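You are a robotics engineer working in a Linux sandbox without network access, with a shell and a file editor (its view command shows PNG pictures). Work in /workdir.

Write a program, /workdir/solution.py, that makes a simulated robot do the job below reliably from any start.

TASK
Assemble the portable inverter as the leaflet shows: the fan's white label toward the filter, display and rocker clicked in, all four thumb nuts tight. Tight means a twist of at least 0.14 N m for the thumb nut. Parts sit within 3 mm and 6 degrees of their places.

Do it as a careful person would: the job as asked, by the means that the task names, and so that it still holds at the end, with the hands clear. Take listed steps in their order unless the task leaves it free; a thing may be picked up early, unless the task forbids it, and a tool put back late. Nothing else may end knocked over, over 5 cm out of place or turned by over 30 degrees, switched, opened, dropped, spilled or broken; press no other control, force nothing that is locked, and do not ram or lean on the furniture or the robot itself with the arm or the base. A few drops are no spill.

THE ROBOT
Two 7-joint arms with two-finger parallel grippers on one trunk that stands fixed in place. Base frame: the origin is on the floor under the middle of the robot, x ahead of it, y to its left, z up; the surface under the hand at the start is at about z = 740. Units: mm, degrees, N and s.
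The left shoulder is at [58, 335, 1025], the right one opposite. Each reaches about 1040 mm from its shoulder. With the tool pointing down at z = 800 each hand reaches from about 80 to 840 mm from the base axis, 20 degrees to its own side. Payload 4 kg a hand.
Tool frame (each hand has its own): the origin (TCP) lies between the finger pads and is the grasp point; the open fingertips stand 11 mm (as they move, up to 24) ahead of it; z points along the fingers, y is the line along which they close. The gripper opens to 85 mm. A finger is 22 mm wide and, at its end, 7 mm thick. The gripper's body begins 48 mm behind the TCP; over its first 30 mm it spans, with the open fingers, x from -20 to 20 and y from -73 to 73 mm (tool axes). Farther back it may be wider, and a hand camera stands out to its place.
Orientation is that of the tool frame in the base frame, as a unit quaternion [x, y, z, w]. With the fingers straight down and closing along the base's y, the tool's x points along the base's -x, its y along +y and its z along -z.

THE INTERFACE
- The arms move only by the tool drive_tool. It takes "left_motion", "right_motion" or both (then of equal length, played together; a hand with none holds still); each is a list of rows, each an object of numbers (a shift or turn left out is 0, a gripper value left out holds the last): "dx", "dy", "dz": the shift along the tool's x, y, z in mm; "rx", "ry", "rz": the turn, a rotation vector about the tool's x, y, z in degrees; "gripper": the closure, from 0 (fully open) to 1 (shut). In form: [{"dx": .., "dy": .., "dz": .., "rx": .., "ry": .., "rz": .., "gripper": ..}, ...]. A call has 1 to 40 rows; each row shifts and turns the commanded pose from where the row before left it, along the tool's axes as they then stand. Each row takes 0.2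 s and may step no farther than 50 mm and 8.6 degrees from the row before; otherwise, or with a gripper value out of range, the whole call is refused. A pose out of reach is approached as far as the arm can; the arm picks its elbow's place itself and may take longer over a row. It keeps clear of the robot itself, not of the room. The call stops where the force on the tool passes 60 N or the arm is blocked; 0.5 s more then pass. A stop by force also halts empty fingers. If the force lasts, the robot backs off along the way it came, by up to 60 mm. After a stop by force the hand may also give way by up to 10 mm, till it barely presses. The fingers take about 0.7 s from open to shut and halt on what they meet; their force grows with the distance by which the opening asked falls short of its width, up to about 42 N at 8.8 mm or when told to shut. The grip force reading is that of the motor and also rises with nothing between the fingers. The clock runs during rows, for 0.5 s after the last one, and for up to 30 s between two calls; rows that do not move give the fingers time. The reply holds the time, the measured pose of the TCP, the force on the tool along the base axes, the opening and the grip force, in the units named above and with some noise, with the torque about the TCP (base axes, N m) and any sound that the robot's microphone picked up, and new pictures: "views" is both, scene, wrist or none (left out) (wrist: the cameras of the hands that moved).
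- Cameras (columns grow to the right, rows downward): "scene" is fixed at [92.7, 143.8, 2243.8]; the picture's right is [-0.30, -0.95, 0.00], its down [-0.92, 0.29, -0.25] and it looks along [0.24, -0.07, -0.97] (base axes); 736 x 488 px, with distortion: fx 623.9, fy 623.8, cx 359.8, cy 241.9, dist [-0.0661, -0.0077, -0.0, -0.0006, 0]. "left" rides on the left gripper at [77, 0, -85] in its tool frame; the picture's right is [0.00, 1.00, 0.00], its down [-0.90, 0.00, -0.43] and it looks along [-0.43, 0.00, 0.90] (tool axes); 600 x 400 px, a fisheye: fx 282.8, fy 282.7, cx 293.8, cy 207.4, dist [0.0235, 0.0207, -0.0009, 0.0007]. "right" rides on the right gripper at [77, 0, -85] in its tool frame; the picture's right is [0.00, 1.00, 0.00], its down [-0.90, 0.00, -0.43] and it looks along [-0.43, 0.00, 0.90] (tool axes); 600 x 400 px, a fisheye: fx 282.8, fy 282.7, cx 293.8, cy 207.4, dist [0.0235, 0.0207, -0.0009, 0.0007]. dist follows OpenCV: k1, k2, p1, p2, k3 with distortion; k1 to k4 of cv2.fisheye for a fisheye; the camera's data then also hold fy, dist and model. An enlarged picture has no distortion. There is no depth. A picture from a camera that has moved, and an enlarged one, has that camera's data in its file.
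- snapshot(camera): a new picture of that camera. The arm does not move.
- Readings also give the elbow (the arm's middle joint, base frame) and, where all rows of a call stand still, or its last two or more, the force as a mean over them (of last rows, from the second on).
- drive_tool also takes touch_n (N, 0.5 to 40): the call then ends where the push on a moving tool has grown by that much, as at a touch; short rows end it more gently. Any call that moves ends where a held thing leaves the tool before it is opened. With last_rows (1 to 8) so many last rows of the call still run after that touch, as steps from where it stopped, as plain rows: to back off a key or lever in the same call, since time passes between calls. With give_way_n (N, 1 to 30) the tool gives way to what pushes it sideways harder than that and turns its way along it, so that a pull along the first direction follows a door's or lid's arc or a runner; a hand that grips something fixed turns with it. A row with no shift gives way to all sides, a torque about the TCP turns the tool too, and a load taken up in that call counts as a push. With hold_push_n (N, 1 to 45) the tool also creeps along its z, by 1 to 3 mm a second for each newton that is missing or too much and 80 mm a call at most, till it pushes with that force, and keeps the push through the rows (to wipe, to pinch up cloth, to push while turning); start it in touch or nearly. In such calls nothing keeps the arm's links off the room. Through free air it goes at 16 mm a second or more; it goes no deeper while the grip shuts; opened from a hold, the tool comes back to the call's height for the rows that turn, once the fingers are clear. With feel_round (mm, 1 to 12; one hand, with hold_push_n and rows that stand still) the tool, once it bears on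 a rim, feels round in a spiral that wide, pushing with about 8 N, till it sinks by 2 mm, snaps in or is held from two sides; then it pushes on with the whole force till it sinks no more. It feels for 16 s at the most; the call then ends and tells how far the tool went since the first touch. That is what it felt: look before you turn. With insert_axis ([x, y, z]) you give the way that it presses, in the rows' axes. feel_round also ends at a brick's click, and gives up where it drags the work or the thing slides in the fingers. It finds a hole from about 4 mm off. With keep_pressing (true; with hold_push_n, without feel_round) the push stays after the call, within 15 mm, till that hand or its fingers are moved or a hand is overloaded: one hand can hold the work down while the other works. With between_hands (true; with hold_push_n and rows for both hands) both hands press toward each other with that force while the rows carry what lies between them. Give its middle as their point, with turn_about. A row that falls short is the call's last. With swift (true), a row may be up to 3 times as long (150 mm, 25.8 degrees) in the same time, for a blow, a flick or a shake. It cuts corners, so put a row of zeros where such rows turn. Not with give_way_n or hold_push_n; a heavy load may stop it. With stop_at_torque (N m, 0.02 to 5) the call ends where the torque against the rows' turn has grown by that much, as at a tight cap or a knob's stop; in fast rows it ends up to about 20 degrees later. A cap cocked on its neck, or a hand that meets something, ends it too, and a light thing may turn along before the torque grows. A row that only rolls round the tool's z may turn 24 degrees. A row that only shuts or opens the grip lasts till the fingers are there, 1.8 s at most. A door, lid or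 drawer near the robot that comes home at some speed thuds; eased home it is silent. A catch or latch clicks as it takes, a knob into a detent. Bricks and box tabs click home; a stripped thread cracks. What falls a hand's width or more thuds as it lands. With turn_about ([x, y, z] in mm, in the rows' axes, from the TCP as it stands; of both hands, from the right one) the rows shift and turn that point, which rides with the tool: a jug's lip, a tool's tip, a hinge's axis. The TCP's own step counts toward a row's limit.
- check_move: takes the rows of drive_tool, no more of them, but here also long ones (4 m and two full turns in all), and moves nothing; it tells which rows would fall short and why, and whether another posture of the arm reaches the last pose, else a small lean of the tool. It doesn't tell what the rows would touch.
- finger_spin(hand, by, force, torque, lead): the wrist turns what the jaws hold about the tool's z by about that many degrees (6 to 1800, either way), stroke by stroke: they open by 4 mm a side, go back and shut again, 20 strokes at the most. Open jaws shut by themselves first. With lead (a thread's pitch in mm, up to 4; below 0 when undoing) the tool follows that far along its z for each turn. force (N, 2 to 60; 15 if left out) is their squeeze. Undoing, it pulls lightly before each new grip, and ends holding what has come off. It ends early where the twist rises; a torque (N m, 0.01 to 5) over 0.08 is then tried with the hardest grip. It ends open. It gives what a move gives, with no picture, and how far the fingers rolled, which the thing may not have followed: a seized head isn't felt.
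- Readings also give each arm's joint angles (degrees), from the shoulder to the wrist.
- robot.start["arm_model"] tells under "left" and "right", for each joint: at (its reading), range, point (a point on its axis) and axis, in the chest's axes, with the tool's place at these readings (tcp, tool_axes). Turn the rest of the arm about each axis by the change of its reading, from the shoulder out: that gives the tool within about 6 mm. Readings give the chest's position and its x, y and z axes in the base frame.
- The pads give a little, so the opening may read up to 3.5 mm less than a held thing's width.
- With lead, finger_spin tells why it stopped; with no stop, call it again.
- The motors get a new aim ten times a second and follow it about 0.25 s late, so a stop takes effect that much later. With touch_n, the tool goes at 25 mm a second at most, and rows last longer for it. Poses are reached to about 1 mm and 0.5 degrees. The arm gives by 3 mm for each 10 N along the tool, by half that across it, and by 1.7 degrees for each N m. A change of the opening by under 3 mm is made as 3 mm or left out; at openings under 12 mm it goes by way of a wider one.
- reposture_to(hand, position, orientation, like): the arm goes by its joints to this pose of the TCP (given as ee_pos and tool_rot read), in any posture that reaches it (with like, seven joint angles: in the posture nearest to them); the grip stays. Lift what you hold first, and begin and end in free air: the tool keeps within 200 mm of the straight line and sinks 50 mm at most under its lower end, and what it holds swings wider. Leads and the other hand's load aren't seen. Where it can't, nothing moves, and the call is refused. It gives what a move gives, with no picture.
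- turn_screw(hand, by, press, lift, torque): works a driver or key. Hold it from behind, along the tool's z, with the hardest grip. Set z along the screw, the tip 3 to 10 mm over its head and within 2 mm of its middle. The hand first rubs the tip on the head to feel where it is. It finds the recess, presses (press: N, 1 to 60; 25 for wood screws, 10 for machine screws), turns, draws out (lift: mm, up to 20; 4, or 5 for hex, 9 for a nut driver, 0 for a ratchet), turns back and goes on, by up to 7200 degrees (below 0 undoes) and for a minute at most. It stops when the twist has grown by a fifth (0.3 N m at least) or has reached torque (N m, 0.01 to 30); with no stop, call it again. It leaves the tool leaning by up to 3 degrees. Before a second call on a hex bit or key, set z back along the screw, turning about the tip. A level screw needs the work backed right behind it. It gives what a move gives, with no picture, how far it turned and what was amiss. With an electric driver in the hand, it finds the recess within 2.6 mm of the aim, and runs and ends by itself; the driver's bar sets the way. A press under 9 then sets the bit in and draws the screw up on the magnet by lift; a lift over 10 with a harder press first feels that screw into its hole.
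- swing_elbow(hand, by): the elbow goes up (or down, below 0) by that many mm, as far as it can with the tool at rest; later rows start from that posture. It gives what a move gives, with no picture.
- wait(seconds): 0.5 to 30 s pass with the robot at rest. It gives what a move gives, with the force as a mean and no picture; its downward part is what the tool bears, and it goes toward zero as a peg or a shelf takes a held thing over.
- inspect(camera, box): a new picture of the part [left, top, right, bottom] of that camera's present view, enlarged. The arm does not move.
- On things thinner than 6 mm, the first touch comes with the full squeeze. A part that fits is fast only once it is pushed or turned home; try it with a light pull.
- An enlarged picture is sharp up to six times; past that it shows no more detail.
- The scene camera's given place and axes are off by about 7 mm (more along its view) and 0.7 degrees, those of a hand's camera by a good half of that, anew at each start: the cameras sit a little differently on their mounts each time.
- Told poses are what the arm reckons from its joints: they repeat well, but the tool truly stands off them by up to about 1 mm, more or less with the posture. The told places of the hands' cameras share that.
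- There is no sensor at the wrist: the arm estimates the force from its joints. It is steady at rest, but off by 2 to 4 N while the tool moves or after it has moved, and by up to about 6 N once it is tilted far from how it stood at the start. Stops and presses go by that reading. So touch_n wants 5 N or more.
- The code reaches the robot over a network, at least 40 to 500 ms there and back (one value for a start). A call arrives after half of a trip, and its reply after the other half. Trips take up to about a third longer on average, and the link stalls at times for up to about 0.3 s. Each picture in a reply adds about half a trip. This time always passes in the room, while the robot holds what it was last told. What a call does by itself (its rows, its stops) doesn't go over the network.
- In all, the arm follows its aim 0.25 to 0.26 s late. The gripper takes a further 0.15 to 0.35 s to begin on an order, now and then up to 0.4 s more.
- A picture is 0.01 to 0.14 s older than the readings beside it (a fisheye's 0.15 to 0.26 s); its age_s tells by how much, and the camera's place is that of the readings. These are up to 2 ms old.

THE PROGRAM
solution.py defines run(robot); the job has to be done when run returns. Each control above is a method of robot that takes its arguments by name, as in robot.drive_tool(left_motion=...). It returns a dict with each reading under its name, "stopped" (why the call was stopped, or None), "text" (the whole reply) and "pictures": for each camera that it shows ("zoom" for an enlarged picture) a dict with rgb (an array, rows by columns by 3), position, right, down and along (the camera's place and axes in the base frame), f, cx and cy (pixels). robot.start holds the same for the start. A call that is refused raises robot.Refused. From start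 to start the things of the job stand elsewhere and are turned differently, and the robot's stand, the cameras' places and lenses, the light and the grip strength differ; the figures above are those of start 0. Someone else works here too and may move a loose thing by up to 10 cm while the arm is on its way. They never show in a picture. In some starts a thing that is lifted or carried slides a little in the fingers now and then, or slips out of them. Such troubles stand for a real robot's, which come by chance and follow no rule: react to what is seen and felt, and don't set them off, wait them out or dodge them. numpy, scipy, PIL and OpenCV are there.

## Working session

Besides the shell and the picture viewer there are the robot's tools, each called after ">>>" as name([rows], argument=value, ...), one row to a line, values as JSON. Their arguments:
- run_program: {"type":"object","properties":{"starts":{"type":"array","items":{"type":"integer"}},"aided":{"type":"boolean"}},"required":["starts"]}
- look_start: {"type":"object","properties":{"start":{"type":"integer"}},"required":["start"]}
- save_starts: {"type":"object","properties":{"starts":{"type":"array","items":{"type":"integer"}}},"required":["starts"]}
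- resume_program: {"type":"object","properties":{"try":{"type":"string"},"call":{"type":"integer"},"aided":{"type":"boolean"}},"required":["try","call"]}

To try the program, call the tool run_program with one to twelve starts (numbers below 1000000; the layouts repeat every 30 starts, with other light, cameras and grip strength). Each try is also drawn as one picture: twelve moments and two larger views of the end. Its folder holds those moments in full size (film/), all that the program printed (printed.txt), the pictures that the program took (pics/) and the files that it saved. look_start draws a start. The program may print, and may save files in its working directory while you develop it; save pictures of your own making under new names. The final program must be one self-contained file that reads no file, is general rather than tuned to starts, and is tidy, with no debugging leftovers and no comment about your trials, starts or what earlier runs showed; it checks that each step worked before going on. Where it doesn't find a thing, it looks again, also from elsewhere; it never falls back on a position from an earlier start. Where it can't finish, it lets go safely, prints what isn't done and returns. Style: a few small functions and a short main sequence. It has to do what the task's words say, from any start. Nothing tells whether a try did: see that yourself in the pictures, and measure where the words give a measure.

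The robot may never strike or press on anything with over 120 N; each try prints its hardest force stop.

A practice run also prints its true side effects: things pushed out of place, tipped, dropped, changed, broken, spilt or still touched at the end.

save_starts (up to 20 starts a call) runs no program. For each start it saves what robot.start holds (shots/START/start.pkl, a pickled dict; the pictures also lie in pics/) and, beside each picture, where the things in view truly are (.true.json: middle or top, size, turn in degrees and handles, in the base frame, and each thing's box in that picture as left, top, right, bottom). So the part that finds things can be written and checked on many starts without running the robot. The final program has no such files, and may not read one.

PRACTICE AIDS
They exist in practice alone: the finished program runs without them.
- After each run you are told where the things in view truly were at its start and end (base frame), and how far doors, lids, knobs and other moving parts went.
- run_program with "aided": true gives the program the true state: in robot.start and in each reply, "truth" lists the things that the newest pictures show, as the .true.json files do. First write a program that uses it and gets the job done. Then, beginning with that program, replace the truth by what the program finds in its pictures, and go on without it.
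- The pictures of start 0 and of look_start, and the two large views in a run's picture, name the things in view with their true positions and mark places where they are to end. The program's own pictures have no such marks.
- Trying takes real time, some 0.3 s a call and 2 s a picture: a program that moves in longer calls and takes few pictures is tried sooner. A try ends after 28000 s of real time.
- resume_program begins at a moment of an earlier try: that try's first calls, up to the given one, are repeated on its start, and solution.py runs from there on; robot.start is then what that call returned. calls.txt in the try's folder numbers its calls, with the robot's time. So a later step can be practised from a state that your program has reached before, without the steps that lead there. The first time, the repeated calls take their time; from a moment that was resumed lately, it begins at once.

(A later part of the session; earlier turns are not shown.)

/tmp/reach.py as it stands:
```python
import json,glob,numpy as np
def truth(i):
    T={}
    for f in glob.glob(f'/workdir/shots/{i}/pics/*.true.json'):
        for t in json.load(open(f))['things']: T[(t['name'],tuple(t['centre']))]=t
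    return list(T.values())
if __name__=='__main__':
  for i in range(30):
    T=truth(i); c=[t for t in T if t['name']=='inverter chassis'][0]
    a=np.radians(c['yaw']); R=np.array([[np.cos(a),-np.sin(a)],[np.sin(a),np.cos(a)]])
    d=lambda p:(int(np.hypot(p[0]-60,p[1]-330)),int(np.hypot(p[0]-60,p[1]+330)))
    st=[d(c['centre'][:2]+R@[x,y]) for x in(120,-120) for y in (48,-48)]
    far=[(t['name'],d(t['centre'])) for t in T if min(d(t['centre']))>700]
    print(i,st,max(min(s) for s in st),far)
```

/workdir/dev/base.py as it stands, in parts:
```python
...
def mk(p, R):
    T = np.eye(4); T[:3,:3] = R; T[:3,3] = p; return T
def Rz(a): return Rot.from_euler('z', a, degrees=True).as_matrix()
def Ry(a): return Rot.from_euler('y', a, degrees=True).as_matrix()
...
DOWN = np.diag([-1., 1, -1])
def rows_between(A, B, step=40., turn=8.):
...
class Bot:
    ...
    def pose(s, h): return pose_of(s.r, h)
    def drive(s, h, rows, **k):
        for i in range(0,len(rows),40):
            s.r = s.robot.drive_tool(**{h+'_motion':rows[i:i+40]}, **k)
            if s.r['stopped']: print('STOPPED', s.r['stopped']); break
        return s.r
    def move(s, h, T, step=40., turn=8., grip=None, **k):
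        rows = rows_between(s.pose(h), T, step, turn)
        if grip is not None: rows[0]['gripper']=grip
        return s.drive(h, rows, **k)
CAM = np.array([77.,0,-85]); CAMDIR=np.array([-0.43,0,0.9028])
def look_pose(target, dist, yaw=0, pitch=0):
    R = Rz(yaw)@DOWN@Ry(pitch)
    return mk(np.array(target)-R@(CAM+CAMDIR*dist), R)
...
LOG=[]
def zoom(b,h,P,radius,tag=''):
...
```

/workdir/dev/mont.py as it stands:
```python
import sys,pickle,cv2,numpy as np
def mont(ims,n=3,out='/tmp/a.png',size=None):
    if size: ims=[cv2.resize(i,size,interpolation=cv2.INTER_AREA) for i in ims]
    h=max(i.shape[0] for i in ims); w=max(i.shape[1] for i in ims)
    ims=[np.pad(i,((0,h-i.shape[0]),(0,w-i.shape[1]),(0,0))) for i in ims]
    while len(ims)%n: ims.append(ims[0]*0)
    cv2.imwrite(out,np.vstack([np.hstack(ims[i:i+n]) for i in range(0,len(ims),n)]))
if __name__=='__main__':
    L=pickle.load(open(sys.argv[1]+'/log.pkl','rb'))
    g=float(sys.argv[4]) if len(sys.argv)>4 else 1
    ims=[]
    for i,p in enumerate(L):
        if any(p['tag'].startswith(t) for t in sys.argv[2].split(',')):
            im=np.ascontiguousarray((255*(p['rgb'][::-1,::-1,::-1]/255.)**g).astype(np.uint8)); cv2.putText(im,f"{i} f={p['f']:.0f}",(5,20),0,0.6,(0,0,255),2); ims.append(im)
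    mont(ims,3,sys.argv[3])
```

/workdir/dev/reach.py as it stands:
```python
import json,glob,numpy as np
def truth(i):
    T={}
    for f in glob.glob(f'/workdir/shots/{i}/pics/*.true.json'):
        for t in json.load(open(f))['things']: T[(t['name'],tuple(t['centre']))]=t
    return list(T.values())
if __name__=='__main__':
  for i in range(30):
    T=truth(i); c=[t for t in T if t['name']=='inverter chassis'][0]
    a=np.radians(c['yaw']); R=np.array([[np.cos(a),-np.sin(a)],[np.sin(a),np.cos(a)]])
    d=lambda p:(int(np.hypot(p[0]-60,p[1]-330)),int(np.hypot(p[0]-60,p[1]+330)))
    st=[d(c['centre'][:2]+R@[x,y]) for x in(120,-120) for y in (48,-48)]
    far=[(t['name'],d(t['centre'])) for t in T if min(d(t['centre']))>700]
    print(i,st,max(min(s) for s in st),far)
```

>>> run_program(starts=[0], aided=true)

```text
start 0: the program ran to its end; ended at 98 s after 38 calls; force stops 0; side effects: none; picture: runs/005_start0/film.png
truly, at the start (base frame, mm): inverter chassis middle [554.0, 138.0, 786.0], turned 87.0 degrees; board rail middle [412.0, 138.0, 749.0], turned -87.0 degrees; board rail middle [334.0, 100.0, 749.0], turned 89.0 degrees; tested circuit board middle [404.0, 331.0, 764.0], turned -2.0 degrees; case fan middle [435.0, -29.0, 770.0], turned -77.0 degrees; air filter middle [568.0, -98.0, 777.0], turned -84.0 degrees; louvred end plate middle [420.0, -391.0, 750.0], turned -37.0 degrees; outlet end plate middle [562.0, -47.0, 785.0], turned -84.0 degrees; inverter cover middle [532.0, 483.0, 795.0], turned -89.0 degrees; thumb nut middle [470.0, -88.0, 746.0], turned 20.0 degrees; thumb nut middle [425.0, -221.0, 746.0], turned -69.0 degrees; thumb nut middle [355.0, -143.0, 746.0], turned 72.0 degrees; thumb nut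 middle [645.0, -269.0, 746.0], turned 38.0 degrees; display module middle [488.0, -247.0, 749.0], turned 30.0 degrees; power rocker middle [353.0, -187.0, 751.0], turned -89.0 degrees; plate stand middle [568.0, -98.0, 758.0], turned -84.0 degrees
truly, at the end (base frame, mm): inverter chassis middle [628.0, 138.0, 786.0], turned 88.0 degrees; board rail middle [412.0, 138.0, 749.0], turned -87.0 degrees; board rail middle [334.0, 100.0, 749.0], turned 89.0 degrees; tested circuit board middle [404.0, 331.0, 764.0], turned -2.0 degrees; case fan middle [435.0, -29.0, 770.0], turned -77.0 degrees; air filter middle [568.0, -98.0, 777.0], turned -84.0 degrees; louvred end plate middle [420.0, -391.0, 750.0], turned -37.0 degrees; outlet end plate middle [562.0, -47.0, 785.0], turned -84.0 degrees; inverter cover middle [532.0, 483.0, 795.0], turned -89.0 degrees; thumb nut middle [470.0, -88.0, 746.0], turned 20.0 degrees; thumb nut middle [425.0, -221.0, 746.0], turned -69.0 degrees; thumb nut middle [355.0, -143.0, 746.0], turned 72.0 degrees; thumb nut middle [645.0, -269.0, 746.0], turned 38.0 degrees; display module middle [488.0, -247.0, 749.0], turned 30.0 degrees; power rocker middle [353.0, -187.0, 751.0], turned -89.0 degrees; plate stand middle [568.0, -98.0, 758.0], turned -84.0 degrees
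ame': 'inverter cover', 'centre': [532.0, 483.0, 795.0], 'size': [262.0, 112.0, 110.0], 'yaw': -89.0, 'tilt': 0, 'foot_top_z': [740.0, 849.0]}, {'name': 'thumb nut', 'centre': [470.0, -88.0, 746.0], 'size': [22.0, 22.0, 13.0], 'yaw': 20.0, 'tilt': 0, 'foot_top_z': [740.0, 753.0]}, {'name': 'thumb nut', 'centre': [425.0, -221.0, 746.0], 'size': [22.0, 22.0, 13.0], 'yaw': -69.0, 'tilt': 0, 'foot_top_z': [740.0, 753.0]}, {'name': 'thumb nut', 'centre': [355.0, -143.0, 746.0], 'size': [22.0, 22.0, 13.0], 'yaw': 72.0, 'tilt': 0, 'foot_top_z': [740.0, 753.0]}, {'name': 'thumb nut', 'centre': [645.0, -269.0, 746.0], 'size': [22.0, 22.0, 13.0], 'yaw': 38.0, 'tilt': 0, 'foot_top_z': [740.0, 753.0]}, {'name': 'display module', 'centre': [488.0, -247.0, 749.0], 'size': [46.0, 32.0, 19.0], 'yaw': 30.0, 'tilt': 0, 'foot_top_z': [740.0, 759.0]}, {'name': 'power rocker', 'centre': [353.0, -187.0, 751.0], 'size': [25.0, 32.0, 22.0], 'yaw': -89.0, 'tilt': 0, 'foot_top_z': [740.0, 761.0]}, {'name': 'plate stand', 'centre': [568.0, -98.0, 758.0], 'size': [160.0, 112.0, 37.0], 'yaw': -84.0, 'tilt': 0, 'foot_top_z': [740.0, 777.0]}], 'pictures': {}}
rep 9.2 83.1 [450.1, 329.9, 1100.0] [0.26, 0.966, 0.0, -0.001] [-50.2, 33.7, -88.8, 83.1, 33.9, 95.2, 175.2] [196.9, 512.9, 1378.2] [-0.6, -0.4, -1.2] None
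 85.1 [500.6, 21.2, 869.7] [-0.688, 0.725, 0.002, 0.001] [62.2, 49.4, 47.2, 76.9, -36.8, 69.2, -105.3] [216.9, -48.0, 1295.0] [-0.7, -0.1, 0.9] None
 86.6 [499.1, 20.4, 810.7] [-0.688, 0.725, -0.001, 0.002] [61.7, 53.4, 44.5, 80.8, -39.6, 61.7, -103.1] [227.9, -33.1, 1271.9] [0.5, -1.0, 0.6] None
12.6
 90.4 [521.2, 21.6, 809.7] [-0.693, 0.721, 0.001, -0.001] [58.9, 55.4, 43.8, 75.8, -39.3, 64.3, -102.8] [246.7, -35.1, 1260.1] [-6.1, -2.3, 3.0] None
[{'name': 'inverter chassis', 'centre': [570.0, 141.0, 786.0], 'size': [262.0, 112.0, 92.0], 'yaw': 89.0, 'tilt': 0, 'foot_top_z': [740.0, 832.0]}]
 92.5 [551.2, 20.4, 809.5] [-0.691, 0.723, -0.001, -0.003] [55.3, 58.0, 43.5, 69.1, -39.1, 67.6, -103.7] [270.9, -38.8, 1244.1] [-4.0, 1.0, 0.2] None
[{'name': 'inverter chassis', 'centre': [598.0, 141.0, 786.0], 'size': [262.0, 112.0, 92.0], 'yaw': 90.0, 'tilt': 0, 'foot_top_z': [740.0, 832.0]}]
 94.6 [576.4, 19.6, 810.7] [-0.686, 0.728, -0.003, 0.001] [53.1, 60.2, 44.7, 64.0, -40.3, 70.0, -104.3] [287.0, -40.9, 1230.1] [-2.5, -0.3, 0.2] None
[{'name': 'inverter chassis', 'centre': [627.0, 138.0, 787.0], 'size': [262.0, 112.0, 92.0], 'yaw': 88.0, 'tilt': 0, 'foot_top_z': [740.0, 834.0]}]
```

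```bash
cd /workdir; cut -c1-260 runs/005_start0/printed.txt | grep -v "^left_\|^right_\|^chest" | head -30; python3 dev/mont.py runs/005_start0 hand /tmp/a.png 0.6;  python3 -c "
import cv2
a=cv2.imread('/tmp/a.png');cv2.imwrite('/tmp/a.png',cv2.resize(a,None,fx=.75,fy=.75,interpolation=cv2.INTER_AREA))"
```

```text
rep 10.3 15.3 [450.1, -330.3, 1049.7] [-0.26, 0.966, 0.0, 0.0] [1.5, 11.6, 2.2, 92.7, -0.5, 75.7, -149.1] [145.0, -333.0, 1437.3] [0.7, 0.5, 0.2] None
time_s: 15.3
STOPPED stopped in row 5 (right hand): the arm was blocked (upper arm on something outside); the commanded pose is now the measured one
roll 18.4 [449.5, -331.2, 1051.8] [0.856, -0.517, 0.004, 0.002] [-41.5, 19.5, -56.9, 91.2, 17.1, 78.2, -79.7] [156.0, -425.8, 1422.9] [-0.2, -0.4, 1.2] stopped in row 5 (right hand): the arm was blocked (upper arm on something outside); the commanded pose is n
STOPPED stopped in row 2 (right hand): the arm was blocked (upper arm on something outside); the commanded pose is now the measured one
roll 19.6 [449.7, -330.2, 1053.0] [0.882, -0.472, 0.007, 0.003] [-44.0, 20.7, -61.4, 91.3, 19.2, 78.7, -75.8] [156.9, -436.0, 1420.1] [-0.4, -0.1, 0.9] stopped in row 2 (right hand): the arm was blocked (upper arm on something outside); the commanded pose is n
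STOPPED stopped in row 2 (right hand): the arm was blocked (upper arm on something outside); the commanded pose is now the measured one
roll 21.6 [447.9, -325.2, 1063.0] [0.922, -0.386, 0.021, 0.013] [-43.0, 19.0, -61.6, 91.1, 19.6, 79.3, -66.2] [149.8, -425.9, 1425.0] [0.4, -0.9, -0.1] stopped in row 2 (right hand): the arm was blocked (upper arm on something outside); the commanded pose is n
mixed 27.9 [411.1, -385.0, 1064.9] [0.223, 0.975, -0.016, 0.019] [61.9, 17.2, 89.8, 99.4, -16.3, 78.4, -175.3] [132.1, -220.9, 1424.9] [1.3, -0.6, -0.4] None
rep 4.6 34.2 [450.1, -99.5, 1049.8] [0.708, -0.706, 0.001, 0.001] [10.2, 23.1, -30.8, 80.2, 11.9, 80.0, -130.8] [221.0, -308.0, 1413.2] [0.5, -1.5, -0.5] None
rep 7.6 45.4 [449.7, 200.0, 1099.7] [0.597, 0.595, -0.381, 0.38] [-32.9, 23.9, -16.1, 102.3, -54.1, 86.2, -52.8] [199.0, 425.9, 1410.0] [-3.3, -0.3, -0.8] None
roll 49.7 [449.8, -99.6, 1049.8] [1.0, 0.001, 0.0, -0.001] [-6.5, 32.8, -64.3, 79.7, 29.3, 85.3, -56.2] [281.1, -364.0, 1382.0] [1.5, 0.0, -0.4] None
roll 53.0 [450.2, -100.0, 1049.4] [0.708, 0.707, -0.001, -0.001] [-10.6, 46.5, -88.9, 79.4, 46.8, 96.5, 18.9] [353.9, -396.9, 1319.0] [0.6, 1.0, 0.3] None
roll 57.0 [450.1, -99.8, 1050.3] [-0.706, 0.708, 0.0, -0.002] [66.0, 26.2, 56.2, 82.1, -21.5, 83.3, -100.1] [145.1, -158.9, 1400.1] [0.8, 0.7, 0.0] None
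grip 58.4 [450.1, -99.8, 1050.2] [-0.707, 0.707, 0.0, -0.002] [66.0, 26.2, 56.1, 82.1, -21.5, 83.3, -100.1] [145.1, -158.9, 1400.1] [0.8, 0.8, 0.2] None
0 85.1 0.0
grip 60.5 [450.1, -99.8, 1050.2] [-0.707, 0.707, 0.0, -0.002] [66.0, 26.2, 56.1, 82.1, -21.5, 83.3, -100.1] [145.1, -158.9, 1400.1] [0.6, 0.6, 0.2] None
0.25 64.4 0.1
grip 62.9 [450.1, -99.8, 1050.2] [-0.707, 0.707, -0.001, -0.002] [66.0, 26.2, 56.1, 82.1, -21.5, 83.3, -100.1] [145.1, -158.9, 1400.1] [0.6, 0.6, 0.3] None
0.5 42.5 0.0
grip 65.1 [450.1, -99.8, 1050.2] [-0.707, 0.707, 0.0, -0.002] [66.0, 26.2, 56.1, 82.1, -21.5, 83.3, -100.1] [145.1, -158.9, 1400.1] [0.7, 0.8, 0.4] None
0.75 21.1 0.1
grip 67.3 [450.1, -99.8, 1050.2] [-0.707, 0.707, 0.0, -0.002] [66.0, 26.2, 56.1, 82.1, -21.5, 83.3, -100.1] [145.1, -158.9, 1400.1] [0.7, 0.6, 0.3] None
0.9 8.5 0.2
grip 69.5 [450.1, -99.8, 1050.2] [-0.707, 0.707, -0.001, -0.002] [66.0, 26.2, 56.1, 82.1, -21.5, 83.3, -100.1] [145.1, -158.9, 1400.1] [0.8, 0.6, 0.2] None
1 0.0 33.0
{'stopped': None, 'text': 'every row is in reach', 'every row is in reach': '', 'truth': [{'name': 'inverter chassis', 'centre': [554.0, 138.0, 786.0], 'size': [262.0, 112.0, 92.0], 'yaw': 87.0, 'tilt': 0, 'foot_top_z': [740.0, 832.0]}, {'name': 'board rail', 
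rep 9.2 83.1 [450.1, 329.9, 1100.0] [0.26, 0.966, 0.0, -0.001] [-50.2, 33.7, -88.8, 83.1, 33.9, 95.2, 175.2] [196.9, 512.9, 1378.2] [-0.6, -0.4, -1.2] None
 85.1 [500.6, 21.2, 869.7] [-0.688, 0.725, 0.002, 0.001] [62.2, 49.4, 47.2, 76.9, -36.8, 69.2, -105.3] [216.9, -48.0, 1295.0] [-0.7, -0.1, 0.9] None
 86.6 [499.1, 20.4, 810.7] [-0.688, 0.725, -0.001, 0.002] [61.7, 53.4, 44.5, 80.8, -39.6, 61.7, -103.1] [227.9, -33.1, 1271.9] [0.5, -1.0, 0.6] None
```

View /tmp/a.png

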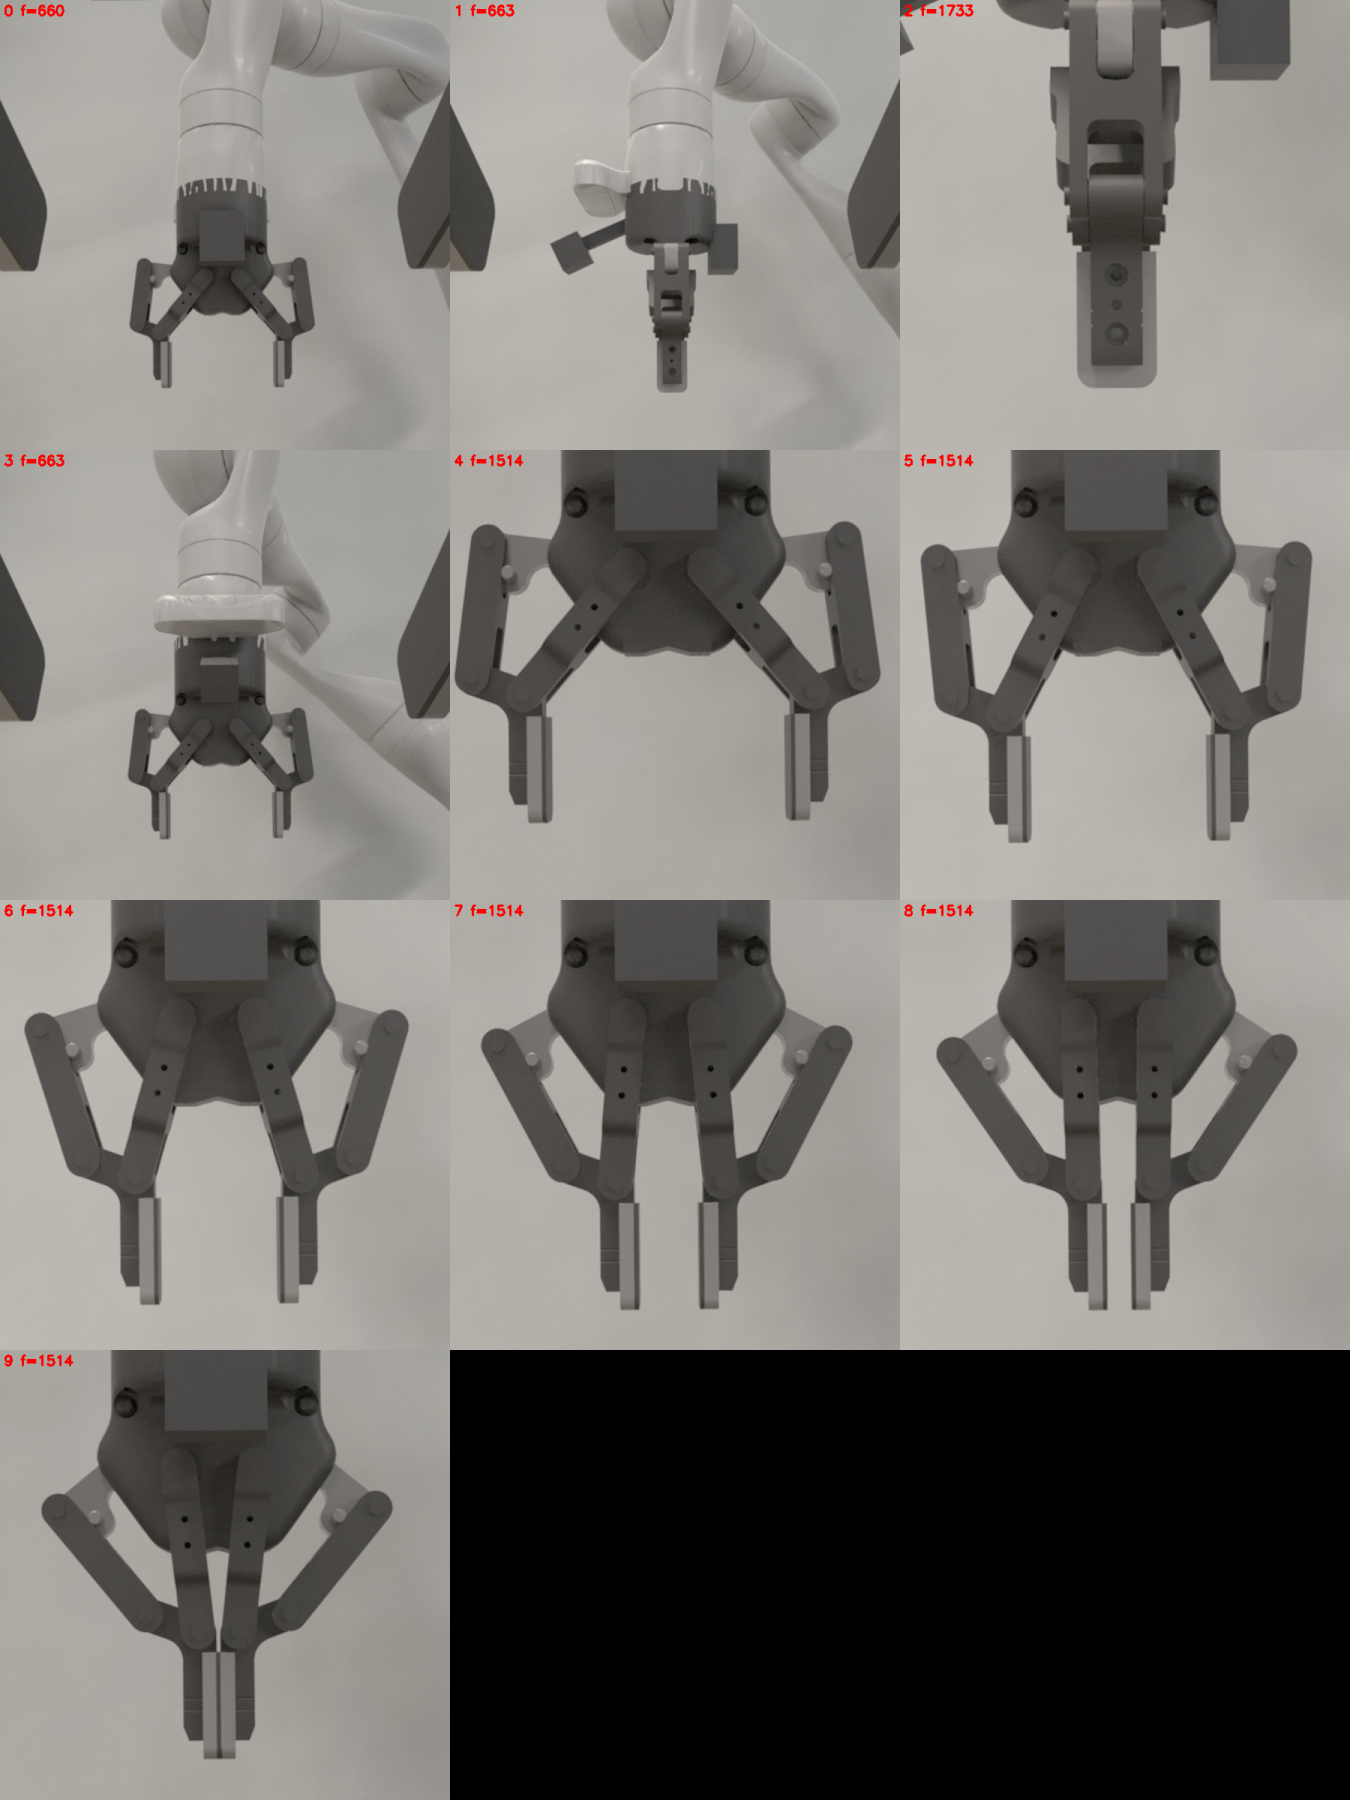

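```bash
cd /workdir
cat > /tmp/rect.py <<'E'
import pickle,numpy as np,cv2,sys
sys.path.insert(0,'/workdir/dev')
from mont import mont
from reach import truth
ims=[]
for i in range(30):
    p=pickle.load(open(f'/workdir/shots/{i}/start.pkl','rb'))['pictures']['scene']
    s=5
    X,Y=np.meshgrid(np.arange(1200,0,-s),np.arange(850,-850,-s),indexing='ij')
    P=np.stack([X,Y,X*0+740],-1)-p['position']
    x=P@p['right']/(P@p['along']);y=P@p['down']/(P@p['along']);r=x*x+y*y;k=1+p['dist'][0]*r+p['dist'][1]*r*r
    im=cv2.remap(p['rgb'][...,::-1],(p['cx']+p['f']*x*k).astype('f4'),(p['cy']+p['f']*y*k).astype('f4'),1)
    im[r>1.2]=0
    for yy in(330,-330): cv2.circle(im,((850-yy)//s,(1200-60)//s),9,(0,0,255)); cv2.circle(im,((850-yy)//s,(1200-60)//s),715//s,(0,0,255))
    for t in truth(i): cv2.circle(im,(int(850-t['centre'][1])//s,int(1200-t['centre'][0])//s),1,(0,255,255))
    cv2.putText(im,str(i),(5,20),0,0.6,(0,0,255),2)
    ims.append(im)
mont(ims,5)
E
python3 /tmp/rect.py
```

```text
(no output)
```

View /tmp/a.png

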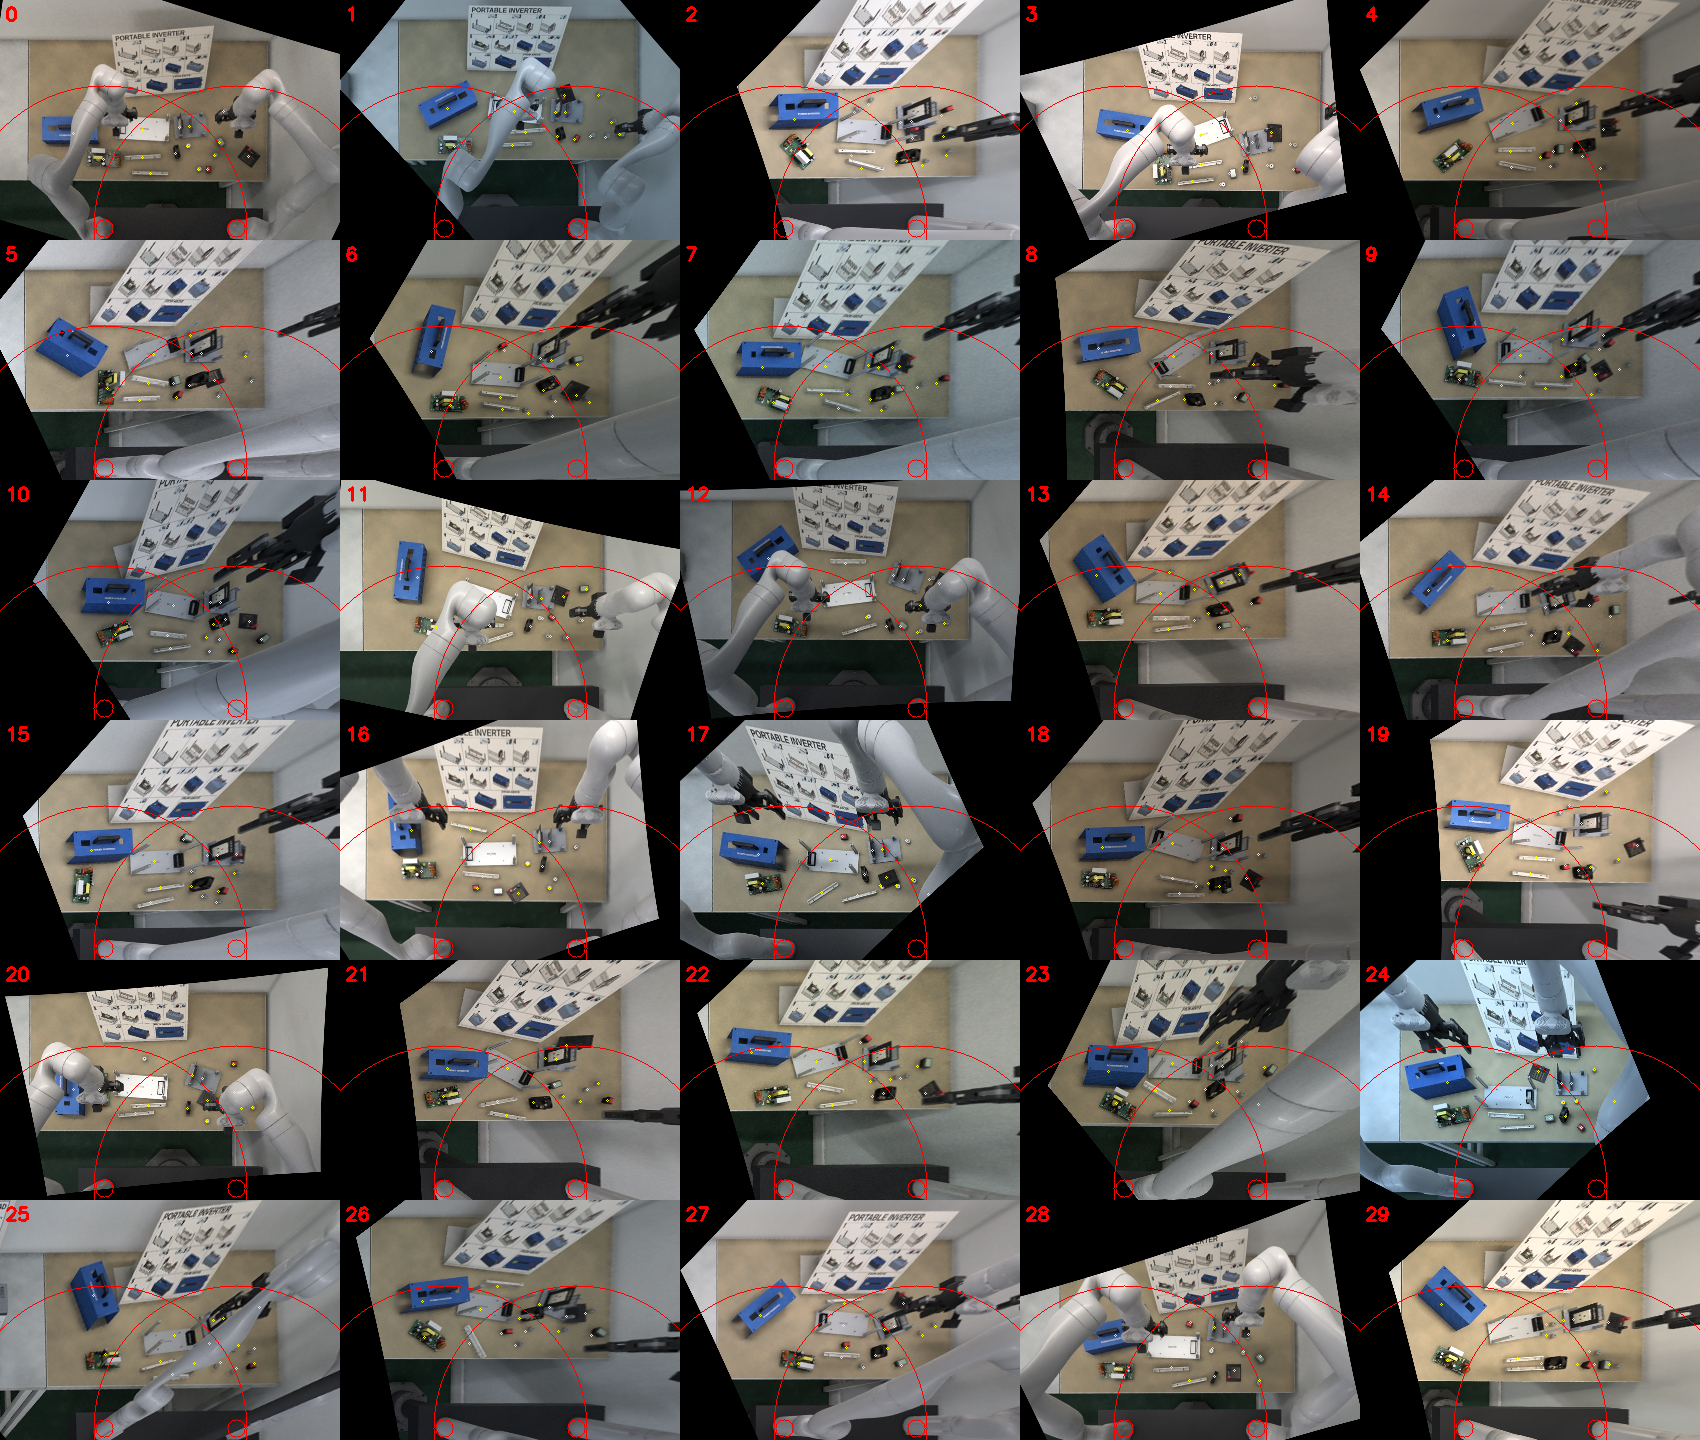

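```bash
cd /workdir; mkdir -p src
cat > dev/kin.py <<'E'
SH={'left':np.array([60,330,1025.]),'right':np.array([60,-330,1025.])}
def posture(h,T,swivel=0):
    w=T[:3,3]-309.5*T[:3,2]-SH[h]; D=np.linalg.norm(w); a,b=421.,314.5
    if D>a+b: return None
    az=np.degrees(np.arctan2(w[1],w[0]))
    q2=np.degrees(np.arccos(w[2]/D)-np.arccos((a*a+D*D-b*b)/(2*a*D)))
    q4=np.degrees(np.arccos((D*D-a*a-b*b)/(2*a*b)))
    U=Rot.from_rotvec(w/D*swivel,degrees=True).as_matrix()@Rz(az)@Ry(q2)
    if swivel==0: q1,q3=az,0
    else: q1,q2,q3=Rot.from_matrix(U).as_euler('ZYZ',degrees=True)
    q5,q6,q7=Rot.from_matrix((U@Ry(q4)).T@T[:3,:3]@Rz(180)).as_euler('ZYZ',degrees=True)
    s=1 if h=='left' else -1
    return [float(x) for x in(-s*q1,q2,s*q3,q4,s*q5,q6,s*q7)]
def err(A,B): return np.round(A[:3,3]-B[:3,3],2), np.round(Rot.from_matrix(A[:3,:3]@B[:3,:3].T).as_rotvec(degrees=True),2)
def rep(b,h,T,sw=0):
    q=posture(h,T,sw)
    try: b.r=b.robot.reposture_to(hand=h,position=T[:3,3].tolist(),orientation=Rot.from_matrix(T[:3,:3]).as_quat().tolist(),like=q)
    except b.robot.Refused as e: print('refused',e)
    print('rep',h,b.r['time_s'],np.round(q) if q else None,b.r[h+'_joint angles'],b.r['stopped'])
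def go(b,h,T,**k): return b.drive(h,rows_between(b.pose(h),T)+[{'dx':0}]*2,**k)
def zbox(b,h,box,tag):
    r=b.robot.inspect(camera=h,box=box)
    p=r['pictures']['zoom']; p['tag']=tag; p['hand']=h; p['tool']=b.pose(h); p['box']=box; p['truth']=r.get('truth'); p['opening']=b.r[h+'_opening']; p['q']=b.r[h+'_joint angles']
    LOG.append(p); return p
E
cat > dev/e1.py <<'E'
def run(robot):
    b=Bot(robot); t0=time.time()
    for h,ys in (('right',(-60,-220,-360)),('left',(110,270,440))):
        sg=1 if h=='left' else -1
        side=np.sign(b.r[h+'_joint angles'][6])*sg
        if h=='right' and b.r['left_ee_pos'][1]<200: go(b,'left',mk([470,260,1080],DOWN))
        for i,y in enumerate(ys):
            az=np.degrees(np.arctan2(y-sg*330,480))
            R=Rz(az+side*16)@DOWN@Ry(10)
            T=mk(np.array([430,y,1220])-R@CAM,R)
            if i==0: rep(b,h,T)
            go(b,h,T); print(b.r[h+'_joint angles'],b.r[h+'_elbow'])
            zbox(b,h,[140,20,448,340],'survey')
        zbox(b,h,[130,240,240,350],'finger'); zbox(b,h,[350,240,460,350],'finger')
    t=[t for p in LOG for t in p['truth'] if t['name'].startswith('louv')][0]
    P=np.array(t['centre']); az=np.degrees(np.arctan2(P[1]+330,P[0]-60))
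    side=-np.sign(b.r['right_joint angles'][6])
    T=look_pose(P,260,az+side*20,-5)
    go(b,'right',T); print(err(b.pose('right'),T))
    for i in range(3): b.move('right',T); print(err(b.pose('right'),T))
    zoom(b,'right',P,85,'louv')
    print(time.time()-t0,time.ctime())
E
cat dev/base.py dev/kin.py dev/e1.py > solution.py
```

```text
(no output)
```

>>> run_program(starts=[6,17,21,26], aided=true)

```text
start 6: the program ran to its end; ended at 30 s after 24 calls; force stops 0; side effects: none; picture: runs/006_start6/film.png
truly, at the start (base frame, mm): inverter chassis middle [514.0, 46.0, 786.0], turned -95.0 degrees; board rail middle [412.0, 48.0, 749.0], turned 83.0 degrees; board rail middle [353.0, 40.0, 749.0], turned 80.0 degrees; tested circuit board middle [372.0, 300.0, 764.0], turned -3.0 degrees; case fan middle [447.0, -169.0, 770.0], turned -56.0 degrees; air filter middle [600.0, -205.0, 777.0], turned -99.0 degrees; louvred end plate middle [423.0, -333.0, 744.0], turned -131.0 degrees; outlet end plate middle [607.0, -154.0, 785.0], turned -99.0 degrees; inverter cover middle [642.0, 392.0, 795.0], turned -14.0 degrees; thumb nut middle [320.0, -213.0, 746.0], turned 167.0 degrees; thumb nut middle [335.0, -91.0, 746.0], turned -123.0 degrees; thumb nut middle [389.0, -397.0, 746.0], turned 131.0 degrees; thumb nut middle [394.0, -226.0, 746.0], turned -44.0 degrees; display module middle [577.0, -339.0, 749.0], turned 100.0 degrees; power rocker middle [648.0, 30.0, 751.0], turned -158.0 degrees; plate stand middle [600.0, -205.0, 758.0], turned -99.0 degrees
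truly, at the end (base frame, mm): inverter chassis middle [514.0, 46.0, 786.0], turned -95.0 degrees; board rail middle [412.0, 48.0, 749.0], turned 83.0 degrees; board rail middle [353.0, 40.0, 749.0], turned 80.0 degrees; tested circuit board middle [372.0, 300.0, 764.0], turned -3.0 degrees; case fan middle [447.0, -169.0, 770.0], turned -56.0 degrees; air filter middle [600.0, -205.0, 777.0], turned -99.0 degrees; louvred end plate middle [423.0, -333.0, 744.0], turned -131.0 degrees; outlet end plate middle [607.0, -154.0, 785.0], turned -99.0 degrees; inverter cover middle [642.0, 392.0, 795.0], turned -14.0 degrees; thumb nut middle [320.0, -213.0, 746.0], turned 167.0 degrees; thumb nut middle [335.0, -91.0, 746.0], turned -123.0 degrees; thumb nut middle [389.0, -397.0, 746.0], turned 131.0 degrees; thumb nut middle [394.0, -226.0, 746.0], turned -44.0 degrees; display module middle [577.0, -339.0, 749.0], turned 100.0 degrees; power rocker middle [648.0, 30.0, 751.0], turned -158.0 degrees; plate stand middle [600.0, -205.0, 758.0], turned -99.0 degrees
rep right 5.5 [ 32.  38.   0.  39.  -3. 113. 161.] [30.5, 38.3, -3.2, 38.5, -1.4, 112.8, 159.9] None
[30.4, 38.4, -3.2, 38.2, -1.5, 113.0, 159.9] [288.1, -203.0, 1355.0]
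[12.7, 25.2, 1.9, 60.7, -3.7, 103.4, 165.3] [236.1, -296.0, 1405.1]
[-2.8, 23.8, 9.3, 62.9, -5.1, 103.6, 171.3] [230.1, -343.9, 1408.8]
rep left 15.7 [ 26.  33.   0.  48.  -3. 108. 162.] [24.9, 32.6, -2.8, 48.6, -1.8, 108.0, 160.8] None
[24.5, 33.2, -2.9, 47.7, -1.9, 109.0, 160.9] [272.1, 239.0, 1377.3]
[7.2, 23.9, 3.6, 62.6, -3.4, 103.1, 167.2] [230.0, 314.2, 1409.2]
[-14.3, 26.4, 9.7, 59.1, -5.5, 104.9, 173.7] [241.1, 382.0, 1401.1]
(array([0.  , 0.21, 0.17]), array([ 0.03, -0.36, -0.16]))
(array([0.3 , 0.21, 0.17]), array([-0.12,  0.13, -0.06]))
(array([ 0.1 ,  0.31, -0.93]), array([-0.12,  0.13, -0.06]))
(array([ 0.5 , -0.19,  0.87]), array([ 0.16, -0.27, -0.04]))
27.397450923919678 Sun Jan  3 05:09:07 2027

start 17: the program ran to its end; ended at 32 s after 24 calls; force stops 0; side effects: none; picture: runs/006_start17/film.png
truly, at the start (base frame, mm): inverter chassis middle [502.0, 98.0, 786.0], turned 86.0 degrees; board rail middle [339.0, 142.0, 749.0], turned -57.0 degrees; board rail middle [324.0, -39.0, 749.0], turned 105.0 degrees; tested circuit board middle [385.0, 440.0, 764.0], turned 10.0 degrees; case fan middle [426.0, -72.0, 770.0], turned -83.0 degrees; air filter middle [553.0, -164.0, 777.0], turned -82.0 degrees; louvred end plate middle [412.0, -184.0, 744.0], turned -159.0 degrees; outlet end plate middle [546.0, -113.0, 785.0], turned -82.0 degrees; inverter cover middle [529.0, 456.0, 795.0], turned -99.0 degrees; thumb nut middle [371.0, -154.0, 746.0], turned 78.0 degrees; thumb nut middle [372.0, -233.0, 746.0], turned -81.0 degrees; thumb nut middle [401.0, -314.0, 746.0], turned 162.0 degrees; thumb nut middle [598.0, -282.0, 746.0], turned 153.0 degrees; display module middle [326.0, -390.0, 749.0], turned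 -14.0 degrees; power rocker middle [618.0, 36.0, 751.0], turned 2.0 degrees; plate stand middle [553.0, -164.0, 758.0], turned -82.0 degrees
truly, at the end (base frame, mm): inverter chassis middle [502.0, 98.0, 786.0], turned 86.0 degrees; board rail middle [339.0, 142.0, 749.0], turned -57.0 degrees; board rail middle [324.0, -39.0, 749.0], turned 105.0 degrees; tested circuit board middle [385.0, 440.0, 764.0], turned 10.0 degrees; case fan middle [426.0, -72.0, 770.0], turned -83.0 degrees; air filter middle [553.0, -164.0, 777.0], turned -82.0 degrees; louvred end plate middle [412.0, -184.0, 744.0], turned -159.0 degrees; outlet end plate middle [546.0, -113.0, 785.0], turned -82.0 degrees; inverter cover middle [529.0, 456.0, 795.0], turned -99.0 degrees; thumb nut middle [371.0, -154.0, 746.0], turned 78.0 degrees; thumb nut middle [372.0, -233.0, 746.0], turned -81.0 degrees; thumb nut middle [401.0, -314.0, 746.0], turned 162.0 degrees; thumb nut middle [598.0, -282.0, 746.0], turned 153.0 degrees; display module middle [326.0, -390.0, 749.0], turned -14.0 degrees; power rocker middle [618.0, 36.0, 751.0], turned 2.0 degrees; plate stand middle [553.0, -164.0, 758.0], turned -82.0 degrees
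rep right 5.2 [ 32.  38.   0.  39.  -3. 113. 161.] [30.6, 38.4, -2.6, 38.3, -1.9, 112.9, 159.9] None
[30.5, 38.2, -2.7, 38.5, -1.9, 112.8, 159.9] [286.9, -202.9, 1354.9]
[13.1, 25.5, 2.5, 60.2, -3.8, 103.8, 165.6] [238.1, -294.0, 1403.9]
[-4.0, 23.6, 7.4, 63.2, -4.4, 103.2, 170.7] [228.0, -346.8, 1410.1]
rep left 16.6 [ 26.  33.   0.  48.  -3. 108. 162.] [24.7, 33.1, -2.8, 47.8, -1.9, 108.8, 160.9] None
[25.0, 32.9, -2.7, 48.1, -1.5, 108.5, 160.7] [268.9, 238.1, 1378.1]
[6.6, 23.9, 3.2, 62.9, -3.8, 102.8, 167.5] [229.9, 316.1, 1409.2]
[-13.2, 26.3, 11.6, 59.2, -5.9, 105.1, 173.9] [242.0, 377.9, 1401.0]
(array([-0.53,  0.4 ,  0.27]), array([ 0.25, -0.04, -0.34]))
(array([ 0.27, -0.4 ,  0.67]), array([-0.13,  0.41,  0.22]))
(array([ 0.47, -0.1 , -0.73]), array([-0.22, -0.28,  0.1 ]))
(array([-0.23,  0.4 ,  0.87]), array([ 0.22, -0.04,  0.23]))
28.866475582122803 Sun Jan  3 05:09:08 2027

start 21: the program ran to its end; ended at 23 s after 24 calls; force stops 0; side effects: none; picture: runs/006_start21/film.png
truly, at the start (base frame, mm): inverter chassis middle [658.0, 13.0, 786.0], turned -119.0 degrees; board rail middle [423.0, 20.0, 749.0], turned -100.0 degrees; board rail middle [492.0, 62.0, 749.0], turned 101.0 degrees; tested circuit board middle [518.0, 333.0, 764.0], turned -168.0 degrees; case fan middle [486.0, -118.0, 770.0], turned -79.0 degrees; air filter middle [705.0, -231.0, 777.0], turned -92.0 degrees; louvred end plate middle [772.0, -281.0, 769.0], turned -130.0 degrees; outlet end plate middle [707.0, -179.0, 785.0], turned -92.0 degrees; inverter cover middle [658.0, 313.0, 795.0], turned -93.0 degrees; thumb nut middle [584.0, -442.0, 746.0], turned -179.0 degrees; thumb nut middle [520.0, -266.0, 746.0], turned 89.0 degrees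; thumb nut middle [554.0, -385.0, 746.0], turned -129.0 degrees; thumb nut middle [495.0, -351.0, 746.0], turned -83.0 degrees; display module middle [577.0, -221.0, 749.0], turned 110.0 degrees; power rocker middle [498.0, -485.0, 751.0], turned 69.0 degrees; plate stand middle [705.0, -231.0, 758.0], turned -92.0 degrees
truly, at the end (base frame, mm): inverter chassis middle [658.0, 13.0, 786.0], turned -119.0 degrees; board rail middle [423.0, 20.0, 749.0], turned -100.0 degrees; board rail middle [492.0, 62.0, 749.0], turned 101.0 degrees; tested circuit board middle [518.0, 333.0, 764.0], turned -168.0 degrees; case fan middle [486.0, -118.0, 770.0], turned -79.0 degrees; air filter middle [705.0, -231.0, 777.0], turned -92.0 degrees; louvred end plate middle [772.0, -281.0, 769.0], turned -130.0 degrees; outlet end plate middle [707.0, -179.0, 785.0], turned -92.0 degrees; inverter cover middle [658.0, 313.0, 795.0], turned -93.0 degrees; thumb nut middle [584.0, -442.0, 746.0], turned -179.0 degrees; thumb nut middle [520.0, -266.0, 746.0], turned 89.0 degrees; thumb nut middle [554.0, -385.0, 746.0], turned -129.0 degrees; thumb nut middle [495.0, -351.0, 746.0], turned -83.0 degrees; display module middle [577.0, -221.0, 749.0], turned 110.0 degrees; power rocker middle [498.0, -485.0, 751.0], turned 69.0 degrees; plate stand middle [705.0, -231.0, 758.0], turned -92.0 degrees
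rep right 5.2 [ 32.  38.   0.  39.  -3. 113. 161.] [30.8, 38.5, -2.4, 38.0, -1.8, 113.2, 159.9] None
[30.3, 38.1, -2.6, 38.9, -2.1, 112.5, 160.2] [287.0, -204.1, 1355.9]
[13.3, 25.3, 2.5, 60.7, -3.6, 103.5, 165.2] [236.0, -294.0, 1405.0]
[-3.9, 23.7, 7.3, 62.9, -4.3, 103.3, 170.8] [229.0, -347.1, 1410.0]
rep left 12.8 [ 26.  33.   0.  48.  -3. 108. 162.] [24.9, 32.9, -2.8, 48.0, -1.7, 108.5, 160.9] None
[24.7, 32.7, -2.9, 48.4, -1.7, 108.3, 161.0] [269.0, 240.0, 1379.0]
[6.8, 23.9, 3.4, 62.8, -3.5, 103.0, 167.1] [229.9, 315.1, 1409.0]
[-13.1, 26.5, 12.1, 59.0, -6.4, 105.4, 174.3] [242.8, 378.1, 1401.1]
(array([-0.15, -0.1 , -0.33]), array([ 0.05,  0.24, -0.17]))
(array([-0.55, -0.1 , -0.53]), array([ 0.1 , -0.22, -0.16]))
(array([ 0.65, -0.  ,  0.97]), array([0.01, 0.14, 0.42]))
(array([-0.45,  0.1 , -0.23]), array([ 0.05,  0.24, -0.17]))
23.649938344955444 Sun Jan  3 05:09:03 2027

start 26: the program ran to its end; ended at 25 s after 23 calls; force stops 0; side effects: none; picture: runs/006_start26/film.png
truly, at the start (base frame, mm): inverter chassis middle [653.0, 146.0, 786.0], turned -99.0 degrees; board rail middle [767.0, 65.0, 749.0], turned 84.0 degrees; board rail middle [482.0, 201.0, 749.0], turned -150.0 degrees; tested circuit board middle [513.0, 429.0, 764.0], turned -33.0 degrees; case fan middle [610.0, -47.0, 770.0], turned -90.0 degrees; air filter middle [661.0, -197.0, 777.0], turned -111.0 degrees; louvred end plate middle [618.0, -281.0, 747.0], turned -90.0 degrees; outlet end plate middle [679.0, -149.0, 785.0], turned -111.0 degrees; inverter cover middle [694.0, 440.0, 795.0], turned -83.0 degrees; thumb nut middle [544.0, -79.0, 746.0], turned 61.0 degrees; thumb nut middle [471.0, -28.0, 746.0], turned -156.0 degrees; thumb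 nut middle [632.0, -375.0, 746.0], turned 97.0 degrees; thumb nut middle [541.0, -244.0, 746.0], turned -38.0 degrees; display module middle [525.0, -405.0, 749.0], turned -125.0 degrees; power rocker middle [531.0, 43.0, 751.0], turned 1.0 degrees; plate stand middle [661.0, -197.0, 758.0], turned -111.0 degrees
truly, at the end (base frame, mm): inverter chassis middle [653.0, 146.0, 786.0], turned -99.0 degrees; board rail middle [767.0, 65.0, 749.0], turned 84.0 degrees; board rail middle [482.0, 201.0, 749.0], turned -150.0 degrees; tested circuit board middle [513.0, 429.0, 764.0], turned -33.0 degrees; case fan middle [610.0, -47.0, 770.0], turned -90.0 degrees; air filter middle [661.0, -197.0, 777.0], turned -111.0 degrees; louvred end plate middle [618.0, -281.0, 747.0], turned -90.0 degrees; outlet end plate middle [679.0, -149.0, 785.0], turned -111.0 degrees; inverter cover middle [694.0, 440.0, 795.0], turned -83.0 degrees; thumb nut middle [544.0, -79.0, 746.0], turned 61.0 degrees; thumb nut middle [471.0, -28.0, 746.0], turned -156.0 degrees; thumb nut middle [632.0, -375.0, 746.0], turned 97.0 degrees; thumb nut middle [541.0, -244.0, 746.0], turned -38.0 degrees; display module middle [525.0, -405.0, 749.0], turned -125.0 degrees; power rocker middle [531.0, 43.0, 751.0], turned 1.0 degrees; plate stand middle [661.0, -197.0, 758.0], turned -111.0 degrees
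rep right 2.5 [ 32.  38.   0.  39.  -3. 113. 161.] [30.4, 38.0, -3.0, 39.0, -1.7, 112.3, 159.9] None
[30.6, 38.3, -2.9, 38.5, -1.3, 112.8, 159.8] [287.1, -202.0, 1354.9]
[12.8, 25.8, 1.7, 59.9, -3.4, 104.2, 165.3] [240.1, -295.0, 1403.9]
[-2.7, 23.6, 9.5, 63.3, -5.1, 103.3, 171.2] [229.1, -342.8, 1409.8]
rep left 13.2 [ 26.  33.   0.  48.  -3. 108. 162.] [24.6, 33.0, -3.1, 48.2, -1.7, 108.5, 160.9] None
[24.6, 33.0, -3.1, 48.0, -1.7, 108.7, 160.9] [270.0, 239.9, 1378.1]
[6.6, 23.7, 3.1, 63.1, -3.7, 102.6, 167.1] [229.1, 315.9, 1409.8]
[-13.0, 26.3, 12.0, 59.3, -6.2, 105.0, 174.4] [240.9, 378.1, 1401.9]
(array([0.3 , 0.96, 0.67]), array([ 0.55,  0.07, -0.07]))
(array([-0.7 , -0.24, -0.13]), array([-0.28, -0.05,  0.01]))
(array([0.8 , 0.16, 0.37]), array([-0.29, -0.17, -0.1 ]))
(array([-0.6 ,  0.56, -0.23]), array([ 0.2 , -0.  , -0.09]))
25.845029830932617 Sun Jan  3 05:09:04 2027
```

```bash
cd /workdir
python3 - <<'E'
import sys,pickle,cv2,numpy as np
sys.path.insert(0,'dev')
from mont import mont
ims=[]
for s in (6,17,21,26):
    L=pickle.load(open(f'runs/006_start{s}/log.pkl','rb'))
    ims.append((255*(L[-1]['rgb'][::-1,::-1,::-1]/255)**.6).astype('u1'))
ims+=[p['rgb'][::-1,::-1,::-1] for p in L[:8]]
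mont(ims,4,size=(450,450))
E
```

```text
(no output)
```

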